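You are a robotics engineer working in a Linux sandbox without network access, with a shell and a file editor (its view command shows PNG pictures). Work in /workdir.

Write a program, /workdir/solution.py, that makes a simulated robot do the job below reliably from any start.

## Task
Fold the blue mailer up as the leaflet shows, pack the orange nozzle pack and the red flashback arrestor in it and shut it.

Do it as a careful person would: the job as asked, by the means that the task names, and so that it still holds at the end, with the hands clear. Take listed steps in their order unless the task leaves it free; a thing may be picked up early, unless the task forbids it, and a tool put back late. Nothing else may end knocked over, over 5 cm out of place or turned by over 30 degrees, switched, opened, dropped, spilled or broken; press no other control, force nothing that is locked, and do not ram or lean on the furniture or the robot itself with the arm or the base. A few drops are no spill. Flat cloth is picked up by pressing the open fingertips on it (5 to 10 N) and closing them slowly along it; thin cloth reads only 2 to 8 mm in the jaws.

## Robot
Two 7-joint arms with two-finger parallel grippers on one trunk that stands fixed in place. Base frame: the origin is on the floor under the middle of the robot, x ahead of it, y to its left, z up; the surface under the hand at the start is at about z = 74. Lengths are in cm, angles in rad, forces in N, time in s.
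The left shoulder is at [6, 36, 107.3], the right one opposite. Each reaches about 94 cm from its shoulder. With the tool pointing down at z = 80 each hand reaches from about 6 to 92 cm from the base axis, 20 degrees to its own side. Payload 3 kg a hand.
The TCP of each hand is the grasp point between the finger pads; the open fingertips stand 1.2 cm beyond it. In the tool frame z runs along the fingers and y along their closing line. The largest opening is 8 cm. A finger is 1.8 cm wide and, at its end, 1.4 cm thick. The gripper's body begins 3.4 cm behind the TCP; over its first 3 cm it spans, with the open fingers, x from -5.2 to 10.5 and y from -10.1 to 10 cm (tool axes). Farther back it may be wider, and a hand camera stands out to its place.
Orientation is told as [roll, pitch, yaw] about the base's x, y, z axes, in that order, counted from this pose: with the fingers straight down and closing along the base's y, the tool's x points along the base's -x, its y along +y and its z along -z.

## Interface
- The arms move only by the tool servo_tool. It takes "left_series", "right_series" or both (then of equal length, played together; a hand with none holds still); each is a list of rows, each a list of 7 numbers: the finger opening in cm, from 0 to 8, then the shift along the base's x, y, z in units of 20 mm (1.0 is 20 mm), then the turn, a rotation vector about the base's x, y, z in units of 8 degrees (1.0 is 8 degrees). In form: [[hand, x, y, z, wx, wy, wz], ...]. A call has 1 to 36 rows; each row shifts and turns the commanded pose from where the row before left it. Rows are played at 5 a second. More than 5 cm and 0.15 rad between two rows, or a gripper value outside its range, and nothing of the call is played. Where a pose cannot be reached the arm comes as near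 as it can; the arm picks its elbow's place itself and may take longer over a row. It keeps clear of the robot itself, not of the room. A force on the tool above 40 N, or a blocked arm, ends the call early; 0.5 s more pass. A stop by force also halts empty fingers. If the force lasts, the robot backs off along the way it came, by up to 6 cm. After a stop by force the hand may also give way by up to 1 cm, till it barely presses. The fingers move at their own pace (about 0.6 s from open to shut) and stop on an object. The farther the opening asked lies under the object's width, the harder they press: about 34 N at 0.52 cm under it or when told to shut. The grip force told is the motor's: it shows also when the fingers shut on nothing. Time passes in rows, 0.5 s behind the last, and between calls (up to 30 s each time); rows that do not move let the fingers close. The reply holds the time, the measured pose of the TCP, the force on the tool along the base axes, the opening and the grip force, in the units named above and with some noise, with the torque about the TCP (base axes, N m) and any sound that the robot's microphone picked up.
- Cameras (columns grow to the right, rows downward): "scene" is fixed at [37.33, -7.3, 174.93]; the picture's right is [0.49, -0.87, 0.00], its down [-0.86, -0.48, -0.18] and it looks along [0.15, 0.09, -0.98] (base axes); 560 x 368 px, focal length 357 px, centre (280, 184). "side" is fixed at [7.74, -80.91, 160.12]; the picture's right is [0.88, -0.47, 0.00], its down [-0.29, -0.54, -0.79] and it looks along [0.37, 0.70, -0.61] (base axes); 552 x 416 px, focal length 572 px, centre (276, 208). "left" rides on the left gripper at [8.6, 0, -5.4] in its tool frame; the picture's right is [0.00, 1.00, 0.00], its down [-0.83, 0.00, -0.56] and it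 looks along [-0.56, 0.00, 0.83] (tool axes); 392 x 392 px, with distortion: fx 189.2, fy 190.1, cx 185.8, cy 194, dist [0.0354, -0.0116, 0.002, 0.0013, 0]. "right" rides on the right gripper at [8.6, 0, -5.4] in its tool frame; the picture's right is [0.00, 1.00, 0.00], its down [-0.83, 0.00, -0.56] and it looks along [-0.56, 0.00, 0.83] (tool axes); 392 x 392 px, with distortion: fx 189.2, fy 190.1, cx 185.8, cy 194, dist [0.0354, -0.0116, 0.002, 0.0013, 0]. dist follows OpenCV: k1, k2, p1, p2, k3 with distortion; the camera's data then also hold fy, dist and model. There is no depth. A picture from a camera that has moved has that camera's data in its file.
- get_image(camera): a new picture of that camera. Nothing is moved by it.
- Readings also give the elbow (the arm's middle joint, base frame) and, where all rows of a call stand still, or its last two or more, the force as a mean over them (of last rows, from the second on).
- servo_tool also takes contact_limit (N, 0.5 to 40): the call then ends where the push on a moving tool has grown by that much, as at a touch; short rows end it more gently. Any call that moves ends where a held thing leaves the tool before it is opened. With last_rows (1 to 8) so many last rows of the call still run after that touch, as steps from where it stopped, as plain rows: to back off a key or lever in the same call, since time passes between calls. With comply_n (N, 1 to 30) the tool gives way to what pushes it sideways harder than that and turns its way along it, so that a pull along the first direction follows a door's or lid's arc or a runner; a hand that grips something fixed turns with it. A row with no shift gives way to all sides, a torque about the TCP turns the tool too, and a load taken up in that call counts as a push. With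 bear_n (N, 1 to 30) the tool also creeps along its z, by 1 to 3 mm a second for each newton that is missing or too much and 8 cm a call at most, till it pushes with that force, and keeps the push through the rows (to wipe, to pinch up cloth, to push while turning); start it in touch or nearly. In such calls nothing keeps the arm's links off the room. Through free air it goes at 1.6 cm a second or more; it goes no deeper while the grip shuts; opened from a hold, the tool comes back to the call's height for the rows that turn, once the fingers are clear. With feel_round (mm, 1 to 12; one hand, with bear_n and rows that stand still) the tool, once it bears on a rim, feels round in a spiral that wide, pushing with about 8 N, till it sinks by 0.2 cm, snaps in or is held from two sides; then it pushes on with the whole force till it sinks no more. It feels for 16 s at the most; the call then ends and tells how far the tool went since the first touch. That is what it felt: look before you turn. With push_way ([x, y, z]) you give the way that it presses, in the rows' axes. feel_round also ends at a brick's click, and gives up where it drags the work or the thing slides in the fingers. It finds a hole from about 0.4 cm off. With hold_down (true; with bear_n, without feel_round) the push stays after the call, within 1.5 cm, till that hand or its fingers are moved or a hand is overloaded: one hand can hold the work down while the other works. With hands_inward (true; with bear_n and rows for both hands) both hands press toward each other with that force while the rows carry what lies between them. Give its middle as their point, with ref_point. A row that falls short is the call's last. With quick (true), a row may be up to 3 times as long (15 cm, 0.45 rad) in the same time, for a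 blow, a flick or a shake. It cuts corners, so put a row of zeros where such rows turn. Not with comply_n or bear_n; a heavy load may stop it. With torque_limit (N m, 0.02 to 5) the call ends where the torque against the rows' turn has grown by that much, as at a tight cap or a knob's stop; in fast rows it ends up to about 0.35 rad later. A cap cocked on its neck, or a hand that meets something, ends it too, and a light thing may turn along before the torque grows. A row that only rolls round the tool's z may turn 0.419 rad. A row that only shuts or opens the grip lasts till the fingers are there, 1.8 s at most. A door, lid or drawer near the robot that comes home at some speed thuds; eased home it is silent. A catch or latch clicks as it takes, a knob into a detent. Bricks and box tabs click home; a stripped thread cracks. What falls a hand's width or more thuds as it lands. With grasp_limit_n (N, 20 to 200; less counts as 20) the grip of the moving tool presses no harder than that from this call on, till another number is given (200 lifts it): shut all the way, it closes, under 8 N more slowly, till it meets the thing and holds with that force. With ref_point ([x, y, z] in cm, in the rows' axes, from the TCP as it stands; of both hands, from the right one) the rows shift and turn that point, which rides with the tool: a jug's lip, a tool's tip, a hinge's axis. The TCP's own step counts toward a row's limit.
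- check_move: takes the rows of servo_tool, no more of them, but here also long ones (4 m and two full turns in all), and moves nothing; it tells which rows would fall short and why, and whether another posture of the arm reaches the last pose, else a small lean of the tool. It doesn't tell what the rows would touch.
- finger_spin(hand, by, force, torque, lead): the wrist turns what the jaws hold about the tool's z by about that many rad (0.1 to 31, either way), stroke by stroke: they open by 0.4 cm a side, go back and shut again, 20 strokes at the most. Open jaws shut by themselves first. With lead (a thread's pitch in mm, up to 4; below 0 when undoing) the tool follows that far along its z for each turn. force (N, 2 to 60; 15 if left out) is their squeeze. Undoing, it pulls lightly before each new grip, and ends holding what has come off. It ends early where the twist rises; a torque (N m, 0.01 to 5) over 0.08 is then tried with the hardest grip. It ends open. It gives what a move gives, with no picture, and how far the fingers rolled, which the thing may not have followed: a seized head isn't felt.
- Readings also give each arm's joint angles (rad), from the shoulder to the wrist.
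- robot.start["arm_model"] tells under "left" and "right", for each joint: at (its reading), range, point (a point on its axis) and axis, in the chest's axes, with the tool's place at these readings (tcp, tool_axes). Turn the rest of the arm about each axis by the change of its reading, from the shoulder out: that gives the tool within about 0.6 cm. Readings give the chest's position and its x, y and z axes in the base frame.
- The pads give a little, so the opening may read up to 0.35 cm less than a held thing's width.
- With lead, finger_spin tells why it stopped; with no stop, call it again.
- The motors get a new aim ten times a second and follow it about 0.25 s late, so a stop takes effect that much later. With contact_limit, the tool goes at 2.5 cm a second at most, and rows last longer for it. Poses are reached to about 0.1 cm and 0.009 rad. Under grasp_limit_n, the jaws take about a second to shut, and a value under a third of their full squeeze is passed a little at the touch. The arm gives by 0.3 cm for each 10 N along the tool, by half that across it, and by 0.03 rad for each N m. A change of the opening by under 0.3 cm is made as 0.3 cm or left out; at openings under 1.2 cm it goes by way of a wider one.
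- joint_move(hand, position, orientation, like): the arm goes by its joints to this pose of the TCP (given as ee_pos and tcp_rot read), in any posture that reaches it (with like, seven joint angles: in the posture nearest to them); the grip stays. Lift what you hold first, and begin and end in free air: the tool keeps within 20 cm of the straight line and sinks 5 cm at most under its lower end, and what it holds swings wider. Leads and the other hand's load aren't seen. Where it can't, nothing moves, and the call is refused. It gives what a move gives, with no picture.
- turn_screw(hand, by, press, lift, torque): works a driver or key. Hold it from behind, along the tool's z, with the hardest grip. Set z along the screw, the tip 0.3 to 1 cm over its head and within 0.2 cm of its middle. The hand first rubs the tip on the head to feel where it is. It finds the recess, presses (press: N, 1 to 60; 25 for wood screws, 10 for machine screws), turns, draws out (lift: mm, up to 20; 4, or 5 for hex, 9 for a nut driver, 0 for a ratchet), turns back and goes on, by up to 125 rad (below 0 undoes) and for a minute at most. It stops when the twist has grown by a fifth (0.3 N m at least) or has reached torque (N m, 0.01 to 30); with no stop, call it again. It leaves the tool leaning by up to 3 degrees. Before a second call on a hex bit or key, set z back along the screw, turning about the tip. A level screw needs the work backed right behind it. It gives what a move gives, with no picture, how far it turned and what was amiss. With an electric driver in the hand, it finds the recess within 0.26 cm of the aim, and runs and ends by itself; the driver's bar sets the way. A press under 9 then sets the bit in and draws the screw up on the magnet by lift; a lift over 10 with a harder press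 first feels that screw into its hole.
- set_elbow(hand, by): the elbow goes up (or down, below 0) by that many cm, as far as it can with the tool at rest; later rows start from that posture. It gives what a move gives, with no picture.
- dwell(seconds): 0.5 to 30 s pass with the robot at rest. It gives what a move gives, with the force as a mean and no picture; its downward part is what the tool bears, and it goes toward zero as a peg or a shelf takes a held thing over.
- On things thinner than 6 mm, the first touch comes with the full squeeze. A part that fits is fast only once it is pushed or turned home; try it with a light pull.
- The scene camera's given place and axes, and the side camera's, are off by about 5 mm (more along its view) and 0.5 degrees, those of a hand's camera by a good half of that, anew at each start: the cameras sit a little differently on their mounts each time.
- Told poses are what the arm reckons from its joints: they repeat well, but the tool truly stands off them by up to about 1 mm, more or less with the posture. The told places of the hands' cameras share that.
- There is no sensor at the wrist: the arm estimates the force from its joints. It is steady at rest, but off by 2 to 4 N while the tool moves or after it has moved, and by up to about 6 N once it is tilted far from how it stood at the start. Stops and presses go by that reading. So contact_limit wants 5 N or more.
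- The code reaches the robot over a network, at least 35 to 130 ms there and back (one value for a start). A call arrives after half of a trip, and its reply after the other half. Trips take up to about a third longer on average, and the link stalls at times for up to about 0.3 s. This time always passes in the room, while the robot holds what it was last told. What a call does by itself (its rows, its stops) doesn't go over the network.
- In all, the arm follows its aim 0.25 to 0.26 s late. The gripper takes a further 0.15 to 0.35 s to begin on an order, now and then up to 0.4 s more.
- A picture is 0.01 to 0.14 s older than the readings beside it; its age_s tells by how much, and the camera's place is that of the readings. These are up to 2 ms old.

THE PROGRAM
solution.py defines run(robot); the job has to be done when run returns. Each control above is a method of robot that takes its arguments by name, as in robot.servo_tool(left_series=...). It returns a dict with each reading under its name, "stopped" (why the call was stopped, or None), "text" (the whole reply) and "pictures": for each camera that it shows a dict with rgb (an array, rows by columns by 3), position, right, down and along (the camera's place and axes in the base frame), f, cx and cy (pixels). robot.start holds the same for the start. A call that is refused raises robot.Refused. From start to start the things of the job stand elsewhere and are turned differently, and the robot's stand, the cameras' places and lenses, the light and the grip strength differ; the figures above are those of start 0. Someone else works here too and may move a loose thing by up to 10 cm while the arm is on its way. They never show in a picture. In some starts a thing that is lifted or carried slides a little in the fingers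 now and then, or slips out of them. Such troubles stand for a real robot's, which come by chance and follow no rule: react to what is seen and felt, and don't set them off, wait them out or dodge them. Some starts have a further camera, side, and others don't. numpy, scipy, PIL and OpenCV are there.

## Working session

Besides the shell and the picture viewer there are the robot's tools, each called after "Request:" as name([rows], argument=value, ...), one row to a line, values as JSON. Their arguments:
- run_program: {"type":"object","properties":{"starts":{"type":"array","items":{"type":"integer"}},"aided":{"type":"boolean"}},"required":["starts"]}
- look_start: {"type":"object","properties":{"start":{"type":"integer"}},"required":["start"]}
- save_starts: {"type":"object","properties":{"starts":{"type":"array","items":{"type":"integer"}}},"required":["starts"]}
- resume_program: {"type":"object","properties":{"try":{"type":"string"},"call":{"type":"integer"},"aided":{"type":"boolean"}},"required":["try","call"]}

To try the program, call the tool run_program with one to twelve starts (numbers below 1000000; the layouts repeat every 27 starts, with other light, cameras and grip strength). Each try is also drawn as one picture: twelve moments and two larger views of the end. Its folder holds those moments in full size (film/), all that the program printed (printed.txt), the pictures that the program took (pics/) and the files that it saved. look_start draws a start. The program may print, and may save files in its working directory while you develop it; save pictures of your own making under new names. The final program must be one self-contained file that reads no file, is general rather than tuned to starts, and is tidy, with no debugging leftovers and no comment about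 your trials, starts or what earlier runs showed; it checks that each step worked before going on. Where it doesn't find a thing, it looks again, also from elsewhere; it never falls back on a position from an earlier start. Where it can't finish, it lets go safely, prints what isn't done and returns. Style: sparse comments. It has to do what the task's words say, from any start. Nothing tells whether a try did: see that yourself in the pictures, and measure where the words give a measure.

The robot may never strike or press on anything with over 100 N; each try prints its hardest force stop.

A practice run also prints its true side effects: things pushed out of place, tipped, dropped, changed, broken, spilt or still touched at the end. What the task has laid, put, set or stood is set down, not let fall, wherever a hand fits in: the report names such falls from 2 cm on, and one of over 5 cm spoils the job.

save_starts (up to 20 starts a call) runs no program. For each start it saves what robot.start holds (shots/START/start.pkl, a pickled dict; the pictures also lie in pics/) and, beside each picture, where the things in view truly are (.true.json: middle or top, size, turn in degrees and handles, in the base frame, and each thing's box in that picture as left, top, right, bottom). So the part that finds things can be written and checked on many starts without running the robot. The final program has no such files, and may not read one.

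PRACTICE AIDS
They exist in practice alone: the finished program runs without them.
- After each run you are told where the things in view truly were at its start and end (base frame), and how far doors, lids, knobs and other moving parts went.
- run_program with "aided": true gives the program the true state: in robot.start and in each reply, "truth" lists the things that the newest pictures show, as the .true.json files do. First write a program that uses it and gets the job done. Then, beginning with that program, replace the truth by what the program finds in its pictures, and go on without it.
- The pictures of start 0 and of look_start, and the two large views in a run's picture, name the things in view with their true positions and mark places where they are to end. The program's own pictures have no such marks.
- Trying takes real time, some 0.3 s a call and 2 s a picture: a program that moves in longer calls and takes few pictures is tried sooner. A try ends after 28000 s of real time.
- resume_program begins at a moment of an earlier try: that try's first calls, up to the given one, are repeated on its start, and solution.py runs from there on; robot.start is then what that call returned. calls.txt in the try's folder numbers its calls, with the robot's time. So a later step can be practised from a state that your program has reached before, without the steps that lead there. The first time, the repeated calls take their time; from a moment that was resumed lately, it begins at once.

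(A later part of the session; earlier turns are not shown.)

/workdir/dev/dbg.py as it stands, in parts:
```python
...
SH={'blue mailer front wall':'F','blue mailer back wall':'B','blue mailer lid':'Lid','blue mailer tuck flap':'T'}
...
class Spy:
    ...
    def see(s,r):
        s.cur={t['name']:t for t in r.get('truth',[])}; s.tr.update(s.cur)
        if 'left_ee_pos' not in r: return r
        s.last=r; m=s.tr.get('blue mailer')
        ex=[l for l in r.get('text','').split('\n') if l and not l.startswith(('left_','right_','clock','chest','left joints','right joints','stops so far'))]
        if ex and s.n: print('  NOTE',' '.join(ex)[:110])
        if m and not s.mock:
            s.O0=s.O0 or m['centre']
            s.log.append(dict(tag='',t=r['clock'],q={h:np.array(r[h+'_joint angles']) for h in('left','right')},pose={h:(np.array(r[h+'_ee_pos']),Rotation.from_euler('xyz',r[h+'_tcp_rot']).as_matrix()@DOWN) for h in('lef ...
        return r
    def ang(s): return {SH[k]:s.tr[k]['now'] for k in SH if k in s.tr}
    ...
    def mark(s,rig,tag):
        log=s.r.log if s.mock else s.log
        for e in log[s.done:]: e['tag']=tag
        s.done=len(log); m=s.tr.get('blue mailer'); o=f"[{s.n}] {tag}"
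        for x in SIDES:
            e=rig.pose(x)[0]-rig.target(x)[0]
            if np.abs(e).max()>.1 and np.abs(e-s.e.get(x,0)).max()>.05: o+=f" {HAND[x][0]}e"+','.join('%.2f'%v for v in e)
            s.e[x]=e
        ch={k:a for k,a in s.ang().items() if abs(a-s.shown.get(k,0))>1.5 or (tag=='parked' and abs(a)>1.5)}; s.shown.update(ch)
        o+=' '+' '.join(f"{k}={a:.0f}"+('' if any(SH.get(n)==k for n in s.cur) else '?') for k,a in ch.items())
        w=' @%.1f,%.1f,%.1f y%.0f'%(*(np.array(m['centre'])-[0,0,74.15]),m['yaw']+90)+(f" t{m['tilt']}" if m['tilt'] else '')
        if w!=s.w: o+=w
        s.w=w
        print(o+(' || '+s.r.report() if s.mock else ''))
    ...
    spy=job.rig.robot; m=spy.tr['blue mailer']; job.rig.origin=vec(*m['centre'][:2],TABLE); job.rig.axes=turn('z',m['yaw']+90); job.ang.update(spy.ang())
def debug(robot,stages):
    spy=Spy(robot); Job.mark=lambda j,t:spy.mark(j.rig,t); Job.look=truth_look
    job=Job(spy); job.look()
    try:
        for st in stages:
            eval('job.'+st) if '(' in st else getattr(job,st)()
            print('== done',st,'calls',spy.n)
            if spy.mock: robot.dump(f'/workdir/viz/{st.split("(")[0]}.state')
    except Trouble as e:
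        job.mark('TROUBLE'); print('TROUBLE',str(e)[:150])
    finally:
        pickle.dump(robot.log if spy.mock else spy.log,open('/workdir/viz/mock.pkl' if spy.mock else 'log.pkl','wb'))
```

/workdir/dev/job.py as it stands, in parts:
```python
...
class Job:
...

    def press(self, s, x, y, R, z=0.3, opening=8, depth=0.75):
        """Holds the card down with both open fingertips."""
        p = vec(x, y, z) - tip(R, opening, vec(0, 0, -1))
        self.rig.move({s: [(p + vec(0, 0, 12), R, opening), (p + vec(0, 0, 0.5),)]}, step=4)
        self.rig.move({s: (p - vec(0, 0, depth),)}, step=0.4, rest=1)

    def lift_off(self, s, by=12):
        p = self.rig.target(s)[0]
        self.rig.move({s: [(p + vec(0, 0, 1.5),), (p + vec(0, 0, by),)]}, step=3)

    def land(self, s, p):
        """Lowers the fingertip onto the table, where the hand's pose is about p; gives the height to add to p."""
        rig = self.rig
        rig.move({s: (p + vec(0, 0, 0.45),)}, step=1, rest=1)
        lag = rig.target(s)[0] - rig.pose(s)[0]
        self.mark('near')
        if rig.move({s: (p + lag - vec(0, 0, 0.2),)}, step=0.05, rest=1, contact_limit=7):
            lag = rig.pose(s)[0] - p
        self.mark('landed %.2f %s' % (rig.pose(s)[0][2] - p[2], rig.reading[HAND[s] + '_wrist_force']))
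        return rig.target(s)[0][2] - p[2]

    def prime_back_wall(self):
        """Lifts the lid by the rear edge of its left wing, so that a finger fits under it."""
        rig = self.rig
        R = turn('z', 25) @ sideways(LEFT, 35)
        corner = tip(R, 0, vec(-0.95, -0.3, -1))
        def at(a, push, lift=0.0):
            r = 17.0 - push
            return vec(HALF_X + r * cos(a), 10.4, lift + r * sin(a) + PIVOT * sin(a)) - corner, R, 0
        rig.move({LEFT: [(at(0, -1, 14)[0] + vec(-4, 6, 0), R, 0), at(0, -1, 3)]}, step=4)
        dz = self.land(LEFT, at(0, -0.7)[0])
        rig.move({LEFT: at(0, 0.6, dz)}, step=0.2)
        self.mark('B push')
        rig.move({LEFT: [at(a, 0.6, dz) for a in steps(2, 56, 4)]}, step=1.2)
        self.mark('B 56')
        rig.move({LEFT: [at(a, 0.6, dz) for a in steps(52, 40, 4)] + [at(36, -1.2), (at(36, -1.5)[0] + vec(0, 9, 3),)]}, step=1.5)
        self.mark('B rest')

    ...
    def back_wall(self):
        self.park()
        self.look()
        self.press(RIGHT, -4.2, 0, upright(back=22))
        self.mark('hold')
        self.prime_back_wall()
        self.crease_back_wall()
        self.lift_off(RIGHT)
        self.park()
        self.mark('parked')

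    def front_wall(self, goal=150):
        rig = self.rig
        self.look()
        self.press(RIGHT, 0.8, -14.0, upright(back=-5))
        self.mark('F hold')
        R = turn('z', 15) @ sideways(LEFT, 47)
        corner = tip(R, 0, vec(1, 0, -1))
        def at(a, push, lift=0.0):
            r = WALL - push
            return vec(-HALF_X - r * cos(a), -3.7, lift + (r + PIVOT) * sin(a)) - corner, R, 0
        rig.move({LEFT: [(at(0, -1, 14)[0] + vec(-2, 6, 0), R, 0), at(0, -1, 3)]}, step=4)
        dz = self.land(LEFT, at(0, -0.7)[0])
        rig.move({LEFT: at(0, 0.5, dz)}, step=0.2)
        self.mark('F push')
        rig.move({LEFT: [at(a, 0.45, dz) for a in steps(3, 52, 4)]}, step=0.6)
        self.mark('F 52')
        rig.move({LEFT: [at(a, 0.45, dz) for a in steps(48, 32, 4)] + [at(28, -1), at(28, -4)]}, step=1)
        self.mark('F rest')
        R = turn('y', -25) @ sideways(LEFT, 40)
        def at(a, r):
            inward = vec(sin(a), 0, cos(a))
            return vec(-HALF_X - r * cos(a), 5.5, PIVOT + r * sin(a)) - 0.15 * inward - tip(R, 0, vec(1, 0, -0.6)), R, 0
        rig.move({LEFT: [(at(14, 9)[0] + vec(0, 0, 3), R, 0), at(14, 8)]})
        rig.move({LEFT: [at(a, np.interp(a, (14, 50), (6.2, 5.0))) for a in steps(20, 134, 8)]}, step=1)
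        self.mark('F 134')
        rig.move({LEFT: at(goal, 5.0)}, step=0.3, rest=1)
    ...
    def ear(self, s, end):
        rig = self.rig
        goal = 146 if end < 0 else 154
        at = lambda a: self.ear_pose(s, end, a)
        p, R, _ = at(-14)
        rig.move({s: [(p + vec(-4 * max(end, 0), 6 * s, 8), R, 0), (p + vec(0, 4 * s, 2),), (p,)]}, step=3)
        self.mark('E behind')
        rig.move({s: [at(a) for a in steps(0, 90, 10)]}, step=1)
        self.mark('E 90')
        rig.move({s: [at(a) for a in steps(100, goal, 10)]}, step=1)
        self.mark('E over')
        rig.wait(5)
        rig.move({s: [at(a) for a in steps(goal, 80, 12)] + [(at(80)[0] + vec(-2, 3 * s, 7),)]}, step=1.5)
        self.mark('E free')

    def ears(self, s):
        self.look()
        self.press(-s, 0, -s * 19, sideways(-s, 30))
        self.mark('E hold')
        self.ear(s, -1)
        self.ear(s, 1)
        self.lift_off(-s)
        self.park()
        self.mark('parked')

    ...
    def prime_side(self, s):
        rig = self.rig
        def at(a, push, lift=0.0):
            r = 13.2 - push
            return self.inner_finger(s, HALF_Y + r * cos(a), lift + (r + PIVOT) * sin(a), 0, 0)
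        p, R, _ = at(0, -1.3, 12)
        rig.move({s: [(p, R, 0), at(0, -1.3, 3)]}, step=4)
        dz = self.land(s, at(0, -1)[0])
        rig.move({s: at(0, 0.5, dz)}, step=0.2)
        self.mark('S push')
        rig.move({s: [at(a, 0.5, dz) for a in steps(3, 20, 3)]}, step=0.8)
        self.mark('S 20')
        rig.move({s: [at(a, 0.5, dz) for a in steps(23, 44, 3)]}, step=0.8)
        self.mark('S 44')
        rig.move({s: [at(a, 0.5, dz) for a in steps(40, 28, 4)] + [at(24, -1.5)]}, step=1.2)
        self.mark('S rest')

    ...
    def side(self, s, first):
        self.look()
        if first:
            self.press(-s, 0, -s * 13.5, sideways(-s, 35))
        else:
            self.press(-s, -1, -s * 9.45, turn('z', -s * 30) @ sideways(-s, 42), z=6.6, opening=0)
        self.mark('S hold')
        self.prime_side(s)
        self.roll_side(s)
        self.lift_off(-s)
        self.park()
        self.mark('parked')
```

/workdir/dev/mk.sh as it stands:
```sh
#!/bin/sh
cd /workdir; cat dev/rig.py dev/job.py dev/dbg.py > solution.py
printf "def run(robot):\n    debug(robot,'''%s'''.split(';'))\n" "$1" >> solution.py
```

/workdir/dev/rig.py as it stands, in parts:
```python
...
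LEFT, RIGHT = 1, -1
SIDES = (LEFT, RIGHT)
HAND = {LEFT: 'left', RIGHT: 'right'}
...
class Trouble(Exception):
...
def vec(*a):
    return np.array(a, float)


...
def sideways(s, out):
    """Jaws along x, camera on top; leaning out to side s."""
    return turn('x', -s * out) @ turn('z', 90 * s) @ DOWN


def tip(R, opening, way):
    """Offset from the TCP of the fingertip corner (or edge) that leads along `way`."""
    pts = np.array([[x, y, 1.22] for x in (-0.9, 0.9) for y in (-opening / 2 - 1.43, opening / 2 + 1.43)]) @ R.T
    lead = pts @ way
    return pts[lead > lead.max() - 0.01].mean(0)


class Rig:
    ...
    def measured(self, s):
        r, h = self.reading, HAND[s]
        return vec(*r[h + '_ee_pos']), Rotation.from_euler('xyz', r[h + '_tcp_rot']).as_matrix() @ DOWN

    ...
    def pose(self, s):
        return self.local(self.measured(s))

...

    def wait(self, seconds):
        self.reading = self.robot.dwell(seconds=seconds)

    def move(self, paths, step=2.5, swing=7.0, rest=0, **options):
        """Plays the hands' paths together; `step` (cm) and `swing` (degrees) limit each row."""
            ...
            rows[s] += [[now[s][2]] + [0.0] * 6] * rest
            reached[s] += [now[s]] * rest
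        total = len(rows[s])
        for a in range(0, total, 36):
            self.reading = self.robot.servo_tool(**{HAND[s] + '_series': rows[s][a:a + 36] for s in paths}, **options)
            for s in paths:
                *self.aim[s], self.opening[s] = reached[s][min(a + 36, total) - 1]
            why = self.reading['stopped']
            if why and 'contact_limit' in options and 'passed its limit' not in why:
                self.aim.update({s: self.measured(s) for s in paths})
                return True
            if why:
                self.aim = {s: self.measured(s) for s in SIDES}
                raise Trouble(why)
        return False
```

Request:
resume_program(try="022_start0", call=19, aided=true)

```text
start 0: the program ran to its end; ended at 310 s after 87 calls; force stops 0; side effects: none; picture: runs/023_start0/film.png
truly, at the start (base frame, cm): blue mailer middle [47.5, 8.0, 74.1], turned -90.0 degrees; orange nozzle pack middle [52.2, 41.3, 74.9], turned 89.0 degrees; blue mailer inside top [47.9, 8.0, 74.3], turned -90.0 degrees; red flashback arrestor middle [57.6, -24.7, 75.0], turned -64.0 degrees; blue mailer left inner wall middle [47.5, 27.9, 74.1], turned to 0.0 degrees (shut 90.0, open 0.0); blue mailer left wall top middle [47.5, 24.5, 74.1], turned to 0.0 degrees (shut 90.0, open 0.0); blue mailer right wall top middle [47.5, -8.5, 74.1], turned to 0.0 degrees (shut 90.0, open 0.0); blue mailer right outer wall middle [47.5, -5.0, 74.1], turned to 0.0 degrees (shut 90.0, open 0.0); blue mailer right inner wall middle [47.5, -11.9, 74.1], turned to 0.0 degrees (shut 90.0, open 0.0); blue mailer left outer wall middle [47.5, 21.0, 74.1], turned to 0.0 degrees (shut 90.0, open 0.0); blue mailer left front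 ear middle [38.3, 20.3, 74.1], turned to -0.0 degrees (shut 90.0, open 0.0); blue mailer right back ear middle [56.7, -4.2, 74.1], turned to 0.0 degrees (shut 90.0, open 0.0); blue mailer right front ear middle [38.3, -4.2, 74.1], turned to -0.0 degrees (shut 90.0, open 0.0); blue mailer left back ear middle [56.7, 20.3, 74.1], turned to 0.0 degrees (shut 90.0, open 0.0); blue mailer back wall middle [56.8, 8.0, 74.1], turned to -0.0 degrees (shut 90.0, open 0.0); blue mailer front wall middle [38.2, 8.0, 74.1], turned to 0.0 degrees (shut 90.0, open 0.0)
truly, at the end (base frame, cm): blue mailer middle [49.0, 7.7, 74.2], turned -87.0 degrees; orange nozzle pack middle [52.2, 41.3, 74.9], turned 89.0 degrees; blue mailer inside top [49.4, 7.7, 74.3], turned -87.0 degrees; red flashback arrestor middle [57.6, -24.7, 75.0], turned -64.0 degrees; blue mailer left inner wall middle [47.9, 27.6, 74.2], turned to 0.4 degrees (shut 90.0, open 0.0); blue mailer left lid wing middle [62.0, 19.4, 83.7], turned to -0.7 degrees (shut 90.0, open 0.0); blue mailer right inner wall middle [50.0, -12.2, 74.3], turned to 0.0 degrees (shut 90.0, open 0.0); blue mailer left wall top middle [48.1, 24.1, 74.2], turned to -0.0 degrees (shut 90.0, open 0.0); blue mailer right wall top middle [49.8, -8.8, 74.2], turned to 0.0 degrees (shut 90.0, open 0.0); blue mailer right lid wing middle [63.1, -2.7, 83.7], turned to 0.0 degrees (shut 90.0, open 0.0); blue mailer left back ear middle [56.3, 20.3, 76.7], turned to -11.6 degrees (shut 90.0, open 0.0); blue mailer right back ear middle [54.6, -2.4, 78.0], turned to 71.1 degrees (shut 90.0, open 0.0); blue mailer left outer wall middle [48.3, 20.7, 74.2], turned to -0.5 degrees (shut 90.0, open 0.0); blue mailer right outer wall middle [49.6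, -5.3, 74.2], turned to 0.8 degrees (shut 90.0, open 0.0); blue mailer right front ear middle [40.4, -5.0, 74.2], turned to 1.3 degrees (shut 90.0, open 0.0); blue mailer left front ear middle [39.2, 19.4, 74.2], turned to 0.5 degrees (shut 90.0, open 0.0)
truly, parts that move: blue mailer left inner wall turns from 90 (shut) to 0 (open) degrees: 0 at the start, 0 to 0.9 on the way, 0.4 at the end; blue mailer left wall top turns from 90 (shut) to 0 (open) degrees: 0 at the start, -0.6 to 0.5 on the way, -0 at the end; blue mailer right wall top turns from 90 (shut) to 0 (open) degrees: 0 at the start, -0.2 to 0 on the way, 0 at the end; blue mailer right outer wall turns from 90 (shut) to 0 (open) degrees: 0 at the start, 0 to 0.8 on the way, 0.8 at the end; blue mailer right inner wall turns from 90 (shut) to 0 (open) degrees: 0 at the start, 0 to 0.2 on the way, 0 at the end; blue mailer left outer wall turns from 90 (shut) to 0 (open) degrees: 0 at the start, -1.9 to 0 on the way, -0.5 at the end; blue mailer left front ear turns from 90 (shut) to 0 (open) degrees: -0 at the start, -0 to 0.5 on the way, 0.5 at the end; blue mailer right back ear turns from 90 (shut) to 0 (open) degrees: 0 at the start, -20 to 123 on the way, 71.1 at the end
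[2] F hold re0.07,-0.04,0.73 B=82 Lid=-26 lBe=-16? rBe=-16 @47.5,8.1,-0.1 y0
[4] near le-0.15,0.09,0.04  @47.5,8.2,-0.1 y0
  NOTE stopped in row 15 (left hand): the force on the tool changed by as much as was asked; the commanded pose now l
[5] landed 0.01 [-1.8, 2.0, 1.0] 
[6] F push  @47.8,8.1,-0.1 y0
[7] F 52  @47.8,8.2,0.0 y0
[8] F rest 
[10] F 134  @47.9,8.2,0.0 y0
[11] F over  @47.9,8.2,-0.1 y0
[13] F free  @47.9,8.2,0.0 y0
[15] parked re0.03,0.05,0.63 B=80? Lid=-26? lBe=-16 rBe=-16
== done front_wall calls 15
[17] E hold re0.05,0.03,0.78 
[18] E behind 
[19] E 90 
[20] E over 
[22] E free 
[23] E behind B=78 @47.7,7.4,-0.1 y0
[24] E 90 
[25] E over 
[27] E free le0.01,-0.11,-0.02 
[29] parked re0.13,-0.03,0.76 B=78? Lid=-26? lBe=-16 rBe=-16
== done ears(1) calls 29
[31] E hold le-0.06,-0.08,0.72  @47.7,7.4,0.0 y0
[32] E behind re0.15,-0.06,0.85 
[33] E 90 
[34] E over 
[36] E free re0.20,0.07,0.89 
[37] E behind le0.01,-0.00,0.71 re0.53,-0.50,1.00 rBe=-20 @47.7,7.4,-0.1 y0
[38] E 90 le0.12,0.15,0.70 re0.21,-0.01,0.86 B=68 rBe=79 @48.5,7.8,0.0 y2
[39] E over le0.16,0.01,0.71 re0.07,0.25,1.10 B=54 lBe=-10 lO=-2 rBe=123 @48.9,7.8,0.0 y3
[41] E free re0.17,0.02,0.80 lBe=-12 rBe=71 @48.9,7.7,0.0 y3
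[43] parked le0.00,-0.05,0.14 re0.16,0.01,0.90 B=54? Lid=-26? lBe=-12 rBe=71
== done ears(-1) calls 43
[45] S hold re0.24,0.05,0.93 B=64
[47] near le0.02,-0.10,0.18 
  NOTE stopped in row 14 (left hand): the force on the tool changed by as much as was asked; the commanded pose now l
[48] landed 0.02 [-1.4, -0.2, 0.4] 
[49] S push  @48.9,7.4,0.0 y3
[50] S 20 
[51] S 44 
[52] S rest 
[54] S 56 
[55] S 98 
[56] S 150 
[57] S 190 
[58] S 220 
[59] S 244 
[60] S 262 
[61] S pinch le-0.11,-0.02,-0.01 
[62] S open 
[65] parked re0.23,0.01,0.93 B=64? Lid=-26? lBe=-12 rBe=71
== done side(1,True) calls 65
[67] S hold re0.22,0.06,0.94 
[69] near re0.16,0.08,0.99 
  NOTE stopped in row 33 (right hand): the force on the tool changed by as much as was asked; the commanded pose now 
[70] landed 0.01 [0.4, 0.9, -0.5] 
[71] S push  @48.9,7.6,0.0 y3
[72] S 20  @49.0,7.7,0.0 y3
[73] S 44 
[74] S rest 
[76] S 56 
[77] S 98 
[78] S 150 
[79] S 190 
[80] S 220 
[81] S 244 
[82] S 262 
[83] S pinch 
[84] S open 
[87] parked le0.06,-0.07,-0.22 re0.11,0.03,-0.06 B=65? Lid=-26? lBe=-12 rBe=71
== done side(-1,False) calls 87
```

```bash
cd /workdir; grep -h -m3 "NOTE\|STOP" runs/0*/printed.txt | grep -i "asked" | cut -c1-400 | sort | uniq | awk 'length>150' | head -3; grep -h "bear\|hold_down" runs/0*/solution.py | sort | uniq | cut -c1-200 | head; sed -n '18,26p' runs/023_start0/calls.txt
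```

```text
  STOP stopped in row 14 (right hand): the force on the tool changed by as much as was asked; the commanded pose now lies on the row's line, as far along as the tool got
  STOP stopped in row 15 (left hand): the force on the tool changed by as much as was asked; the commanded pose now lies on the row's line, as far along as the tool got
            b.go(right=(b.cmd['right'][0]+A(0,0,0.4),),v=0.1,bear_n=F,push_way=[1,0,0]); b.st('up',['right']); b.ang()
            if r['stopped'] or 'bear_n' in kw:
        Q=ry(a); b.go(right=(H+Q@(p0-H),R1),v=0.1,bear_n=10,push_way=list(Q@A(1,0,0))); b.st('up',['right']); b.ang()
        b.go(right=(None,),hold=5,bear_n=F,push_way=[1,0,0]); b.st('bear')
    b.go(left=(None,),hold=3,bear_n=15,hold_down=True); b.st('l hold'); 
    b.go(left=(None,),hold=3,bear_n=25,hold_down=True,push_way=[0,0,-1]); b.st('l hold'); 
    b.go(left=(None,),hold=3,bear_n=8,push_way=[0,0,-1])
    b.go(left=(b.cmd['left'][0]+A(-10,0,0),),v=0.5,bear_n=8,push_way=[0,0,-1]); b.st('dragged')
    b.go(right=(None,),hold=6,bear_n=10,push_way=[1,0,0]); b.st('bear'); b.ang()
18 53.5 s servo_tool
19 57.5 s servo_tool
20 60.5 s servo_tool
21 62.1 s servo_tool
22 66.9 s servo_tool
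23 68.5 s servo_tool
24 72.0 s servo_tool
25 74.0 s servo_tool
26 77.5 s servo_tool
```

```bash
cd /workdir; python3 - <<'E'
s=open('dev/rig.py').read()
s=s.replace("""            if why and 'contact_limit' in options and 'passed its limit' not in why:
                self.aim.update({s: self.measured(s) for s in paths})
                return True
            if why:
                self.aim = {s: self.measured(s) for s in SIDES}
                raise Trouble(why)
""","""            if why:
                self.trim(*SIDES)
                if 'contact_limit' in options and 'passed its limit' not in why:
                    return True
                raise Trouble(why)
""").replace("    def wait(self","""    def trim(self, *sides):
        \"\"\"Counts further moves from where the hands truly are, which cancels their standing error.\"\"\"
        self.aim.update({s: self.measured(s) for s in sides})

    def wait(self""")
open('dev/rig.py','w').write(s)
s=open('dev/job.py').read()
a=s.index("    def press("); b=s.index("    def lift_off")
s=s[:a]+'''    def hover(self, s, x, y, R, z=0.3, opening=8):
        """Brings the fingertips just over the place where they are to hold the card down."""
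        p = vec(x, y, z + 0.5) - tip(R, opening, vec(0, 0, -1))
        self.rig.move({s: [(p + vec(0, 0, 12), R, opening), (p,)]}, step=4, rest=1)
        self.rig.trim(s)
        self.spot = p

    def press(self, s):
        self.rig.move({s: (self.spot - vec(0, 0, 1.25),)}, step=0.3, rest=1)

'''+s[b:]
a=s.index("    def land("); b=s.index("    def prime_back_wall")
s=s[:a]+'''    def land(self, s, p):
        """Sets the fingertip on the table, with the hand at about p, and has the other hand bear down."""
        rig = self.rig
        rig.move({s: (p + vec(0, 0, 0.5),)}, step=1, rest=1)
        rig.trim(s)
        rig.move({s: (p - vec(0, 0, 0.4),)}, step=0.05, rest=1, contact_limit=7)
        height = rig.pose(s)[0][2] - p[2]
        self.mark('landed %.2f' % height)
        self.press(-s)
        return height - 0.08

'''+s[b:]
s=s.replace("""        self.press(RIGHT, -4.2""","""        self.hover(RIGHT, -4.2""").replace("self.press(RIGHT, 0.8","self.hover(RIGHT, 0.8").replace("self.press(-s, 0, -s * 13.5","self.hover(-s, 0, -s * 13.5").replace("self.press(-s, -1","self.hover(-s, -1").replace("self.press(-s, 0, -s * 19, sideways(-s, 30))","self.hover(-s, 0, -s * 19, sideways(-s, 30))\n        self.press(-s)")
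for t in ("hold","F hold","E hold","S hold"): s=s.replace(f"        self.mark('{t}')\n","")
s=s.replace("""(p + vec(0, 4 * s, 2),), (p,)]}, step=3)
""","""(p + vec(0, 4 * s, 2),), (p,)]}, step=3, rest=1)
        rig.trim(s)
""")
s=s.replace("""        self.mark('F 52')
""","""        self.mark('F 52')
        self.expect(F=30)
""").replace("""        self.mark('S 44')
""","""        self.mark('S 44')
        self.expect(**{HAND[s][0] + 'O': 5})
""").replace("""        self.mark('E over')
""","""        self.mark('E over')
""")
open('dev/job.py','w').write(s)
s=open('dev/dbg.py').read()
s=s.replace("def debug(","""def expect(job,**k):
    spy=job.rig.robot
    for n,v in k.items():
        if any(SH.get(x)==n for x in spy.cur) and spy.ang()[n]<v: raise Trouble('expected %s>%s'%(n,v))
def debug(""").replace("Job.look=truth_look","Job.look=truth_look; Job.expect=expect").replace("if ex and s.n:","if ex and s.n and 'as was asked' not in ex[0]:")
open('dev/dbg.py','w').write(s)
E
sh dev/mk.sh 'front_wall;ears(1);ears(-1);side(1,True);side(-1,False)'; python3 -m py_compile solution.py; dev/mm 0 front_wall back_wall | head -4
```

```text
[4] landed -0.00 B=76 Lid=-25 @47.4,8.0,0.0 y0 || l.tip+|table=3 l.tip-|table=3
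[6] F push le-0.47,0.03,0.08  @47.5,8.0,0.0 y0 || l.tip-|F=11 l.tip-|table=1.7 r.tip+|floor=6 r.tip+|rO=6 r.tip-|rI=10
[7] F 52 le-0.37,0.03,0.19 F=48 @47.6,8.0,0.0 y-0 || l.tip-|F=10 r.tip+|floor=7 r.tip+|rO=6 r.tip-|rI=10
[8] F rest F=26 || l.tip-|F=10 r.tip+|floor=7 r.tip+|rO=5 r.tip-|rI=10
```

Request:
resume_program(try="022_start0", call=19, aided=true)

```text
start 0: the program ran to its end; ended at 69 s after 4 calls; force stops 1, the hardest at 40 N; side effects: none; picture: runs/024_start0/film.png
truly, at the start (base frame, cm): blue mailer middle [47.5, 8.0, 74.1], turned -90.0 degrees; orange nozzle pack middle [52.2, 41.3, 74.9], turned 89.0 degrees; blue mailer inside top [47.9, 8.0, 74.3], turned -90.0 degrees; red flashback arrestor middle [57.6, -24.7, 75.0], turned -64.0 degrees; blue mailer left inner wall middle [47.5, 27.9, 74.1], turned to 0.0 degrees (shut 90.0, open 0.0); blue mailer left wall top middle [47.5, 24.5, 74.1], turned to 0.0 degrees (shut 90.0, open 0.0); blue mailer right wall top middle [47.5, -8.5, 74.1], turned to 0.0 degrees (shut 90.0, open 0.0); blue mailer right outer wall middle [47.5, -5.0, 74.1], turned to 0.0 degrees (shut 90.0, open 0.0); blue mailer right inner wall middle [47.5, -11.9, 74.1], turned to 0.0 degrees (shut 90.0, open 0.0); blue mailer left outer wall middle [47.5, 21.0, 74.1], turned to 0.0 degrees (shut 90.0, open 0.0); blue mailer left front ear middle [38.3, 20.3, 74.1], turned to -0.0 degrees (shut 90.0, open 0.0); blue mailer right back ear middle [56.7, -4.2, 74.1], turned to 0.0 degrees (shut 90.0, open 0.0); blue mailer right front ear middle [38.3, -4.2, 74.1], turned to -0.0 degrees (shut 90.0, open 0.0); blue mailer left back ear middle [56.7, 20.3, 74.1], turned to 0.0 degrees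 (shut 90.0, open 0.0); blue mailer back wall middle [56.8, 8.0, 74.1], turned to -0.0 degrees (shut 90.0, open 0.0); blue mailer front wall middle [38.2, 8.0, 74.1], turned to 0.0 degrees (shut 90.0, open 0.0)
truly, at the end (base frame, cm): blue mailer middle [47.4, 8.1, 74.1], turned -90.0 degrees; orange nozzle pack middle [52.2, 41.3, 74.9], turned 89.0 degrees; blue mailer inside top [47.8, 8.1, 74.3], turned -90.0 degrees; red flashback arrestor middle [57.6, -24.7, 75.0], turned -64.0 degrees; blue mailer right outer wall middle [47.5, -4.9, 74.2], turned to 0.0 degrees (shut 90.0, open 0.0); blue mailer right wall top middle [47.5, -8.4, 74.2], turned to -0.0 degrees (shut 90.0, open 0.0); blue mailer right inner wall middle [47.5, -11.8, 74.2], turned to -0.0 degrees (shut 90.0, open 0.0); blue mailer front wall middle [38.1, 8.1, 74.2], turned to 0.2 degrees (shut 90.0, open 0.0); blue mailer right back ear middle [54.8, -4.0, 77.0], turned to -16.0 degrees (shut 90.0, open 0.0); blue mailer right front ear middle [38.3, -4.2, 74.2], turned to 0.0 degrees (shut 90.0, open 0.0); blue mailer right lid wing middle [58.0, -2.9, 85.4], turned to 0.0 degrees (shut 90.0, open 0.0); blue mailer back wall middle [54.0, 8.2, 77.3], turned to 81.7 degrees (shut 90.0, open 0.0); blue mailer left front ear middle [38.2, 20.3, 74.2], turned to 0.0 degrees (shut 90.0, open 0.0); blue mailer lid middle [57.8, 8.2, 85.4], turned to -25.8 degrees (shut 90.0, open 0.0); blue mailer left outer wall middle [47.3, 21.1, 74.2], turned to 0.0 degrees (shut 90.0, open 0.0); blue mailer left wall top middle [47.3, 24.6, 74.2], turned to -0.0 degrees (shut 90.0, open 0.0)
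truly, parts that move: blue mailer left inner wall turns from 90 (shut) to 0 (open) degrees: 0 at the start, 0 to 0 on the way, -0 at the end; blue mailer left wall top turns from 90 (shut) to 0 (open) degrees: 0 at the start, 0 to 0 on the way, -0 at the end; blue mailer right wall top turns from 90 (shut) to 0 (open) degrees: 0 at the start, 0 to 0 on the way, -0 at the end; blue mailer right outer wall turns from 90 (shut) to 0 (open) degrees: 0 at the start, 0 to 0 on the way, 0 at the end; blue mailer right inner wall turns from 90 (shut) to 0 (open) degrees: 0 at the start, 0 to 0 on the way, -0 at the end; blue mailer left outer wall turns from 90 (shut) to 0 (open) degrees: 0 at the start, 0 to 0 on the way, 0 at the end; blue mailer left front ear turns from 90 (shut) to 0 (open) degrees: -0 at the start, -0 to -0 on the way, 0 at the end; blue mailer right back ear turns from 90 (shut) to 0 (open) degrees: 0 at the start, -16 to 0 on the way, -16 at the end
  NOTE stopped in row 12 (left hand): the force on the tool passed its limit at 40 N (the readings are from after the
[4] TROUBLE B=82 Lid=-26 lBe=-16? rBe=-16 @47.4,8.1,-0.1 y0
TROUBLE stopped in row 12 (left hand): the force on the tool passed its limit at 40 N (the readings are from after the stop); the commanded pose is now the me
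```

```bash
cd /workdir; python3 - <<'E'
s=open('dev/job.py').read()
a=s.index("    def land("); b=s.index("    def prime_back_wall")
s=s[:a]+'''    def land(self, s, p):
        """Has the other hand bear down, and brings the fingertip to just over the table."""
        rig = self.rig
        rig.move({s: (p + vec(0, 0, 0.6),)}, step=1, rest=1)
        rig.trim(s)
        self.press(-s)
        for height in (0.25, 0.09):
            rig.move({s: (p + vec(0, 0, height),)}, step=0.08, rest=1)
            self.mark('height %.2f' % (rig.pose(s)[0][2] - p[2]))
            rig.trim(s)
        return 0.07

'''+s[b:]
open('dev/job.py','w').write(s)
s=open('dev/dbg.py').read()
s=s.replace("if np.abs(e).max()>.1 and np.abs(e-s.e.get(x,0)).max()>.05","if np.abs(e).max()>.1 and np.abs(e-s.e.get(x,0)).max()>.07")
open('dev/dbg.py','w').write(s)
E
sh dev/mk.sh 'front_wall;ears(1);ears(-1);side(1,True);side(-1,False)'; python3 -m py_compile solution.py
```

```text
(no output)
```

Request:
resume_program(try="022_start0", call=19, aided=true)

```text
start 0: the program ran to its end; ended at 77 s after 8 calls; force stops 0; side effects: mailer is still touched; mailer right side is still touched; mailer right inner is still touched; picture: runs/025_start0/film.png
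truly, at the start (base frame, cm): blue mailer middle [47.5, 8.0, 74.1], turned -90.0 degrees; orange nozzle pack middle [52.2, 41.3, 74.9], turned 89.0 degrees; blue mailer inside top [47.9, 8.0, 74.3], turned -90.0 degrees; red flashback arrestor middle [57.6, -24.7, 75.0], turned -64.0 degrees; blue mailer left inner wall middle [47.5, 27.9, 74.1], turned to 0.0 degrees (shut 90.0, open 0.0); blue mailer left wall top middle [47.5, 24.5, 74.1], turned to 0.0 degrees (shut 90.0, open 0.0); blue mailer right wall top middle [47.5, -8.5, 74.1], turned to 0.0 degrees (shut 90.0, open 0.0); blue mailer right outer wall middle [47.5, -5.0, 74.1], turned to 0.0 degrees (shut 90.0, open 0.0); blue mailer right inner wall middle [47.5, -11.9, 74.1], turned to 0.0 degrees (shut 90.0, open 0.0); blue mailer left outer wall middle [47.5, 21.0, 74.1], turned to 0.0 degrees (shut 90.0, open 0.0); blue mailer left front ear middle [38.3, 20.3, 74.1], turned to -0.0 degrees (shut 90.0, open 0.0); blue mailer right back ear middle [56.7, -4.2, 74.1], turned to 0.0 degrees (shut 90.0, open 0.0); blue mailer right front ear middle [38.3, -4.2, 74.1], turned to -0.0 degrees (shut 90.0, open 0.0); blue mailer left back ear middle [56.7, 20.3, 74.1], turned to 0.0 degrees (shut 90.0, open 0.0); blue mailer back wall middle [56.8, 8.0, 74.1], turned to -0.0 degrees (shut 90.0, open 0.0); blue mailer front wall middle [38.2, 8.0, 74.1], turned to 0.0 degrees (shut 90.0, open 0.0)
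truly, at the end (base frame, cm): blue mailer middle [47.8, 8.2, 74.1], turned -90.0 degrees; orange nozzle pack middle [52.2, 41.3, 74.9], turned 89.0 degrees; blue mailer inside top [48.2, 8.2, 74.3], turned -90.0 degrees; red flashback arrestor middle [57.6, -24.7, 75.0], turned -64.0 degrees; blue mailer right outer wall middle [47.8, -4.8, 74.1], turned to 0.0 degrees (shut 90.0, open 0.0); blue mailer right wall top middle [47.7, -8.3, 74.1], turned to -0.2 degrees (shut 90.0, open 0.0); blue mailer right inner wall middle [47.7, -11.7, 74.1], turned to 0.2 degrees (shut 90.0, open 0.0); blue mailer front wall middle [38.5, 8.3, 74.2], turned to 0.0 degrees (shut 90.0, open 0.0); blue mailer right back ear middle [55.1, -4.0, 77.0], turned to -16.0 degrees (shut 90.0, open 0.0); blue mailer right front ear middle [38.6, -4.0, 74.2], turned to 1.2 degrees (shut 90.0, open 0.0); blue mailer right lid wing middle [58.4, -2.9, 85.3], turned to 0.0 degrees (shut 90.0, open 0.0); blue mailer back wall middle [54.5, 8.2, 77.3], turned to 80.7 degrees (shut 90.0, open 0.0); blue mailer left front ear middle [38.7, 20.5, 74.2], turned to -0.0 degrees (shut 90.0, open 0.0); blue mailer lid middle [58.4, 8.2, 85.3], turned to -25.8 degrees (shut 90.0, open 0.0); blue mailer left outer wall middle [47.9, 21.2, 74.2], turned to 0.1 degrees (shut 90.0, open 0.0); blue mailer left wall top middle [47.9, 24.7, 74.2], turned to -0.1 degrees (shut 90.0, open 0.0)
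truly, parts that move: blue mailer left inner wall turns from 90 (shut) to 0 (open) degrees: 0 at the start, 0 to 0 on the way, -0 at the end; blue mailer left wall top turns from 90 (shut) to 0 (open) degrees: 0 at the start, -0.1 to 0 on the way, -0.1 at the end; blue mailer right wall top turns from 90 (shut) to 0 (open) degrees: 0 at the start, -0.2 to 0 on the way, -0.2 at the end; blue mailer right outer wall turns from 90 (shut) to 0 (open) degrees: 0 at the start, 0 to 0 on the way, 0 at the end; blue mailer right inner wall turns from 90 (shut) to 0 (open) degrees: 0 at the start, 0 to 0.2 on the way, 0.2 at the end; blue mailer left outer wall turns from 90 (shut) to 0 (open) degrees: 0 at the start, 0 to 0.1 on the way, 0.1 at the end; blue mailer left front ear turns from 90 (shut) to 0 (open) degrees: -0 at the start, -0 to -0 on the way, -0 at the end; blue mailer right back ear turns from 90 (shut) to 0 (open) degrees: 0 at the start, -16 to 0 on the way, -16 at the end
[5] height 0.35 re0.04,0.03,0.74 B=82 Lid=-26 lBe=-16? rBe=-16 @47.5,8.2,-0.1 y0
[6] height 0.08 
[7] F push le-0.12,0.12,-0.08 re0.17,0.06,0.72  @47.6,8.2,-0.1 y0
[8] F 52 le0.10,0.01,0.01 re0.25,0.07,0.71  @47.8,8.2,-0.1 y0
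[8] TROUBLE 
TROUBLE expected F>30
```

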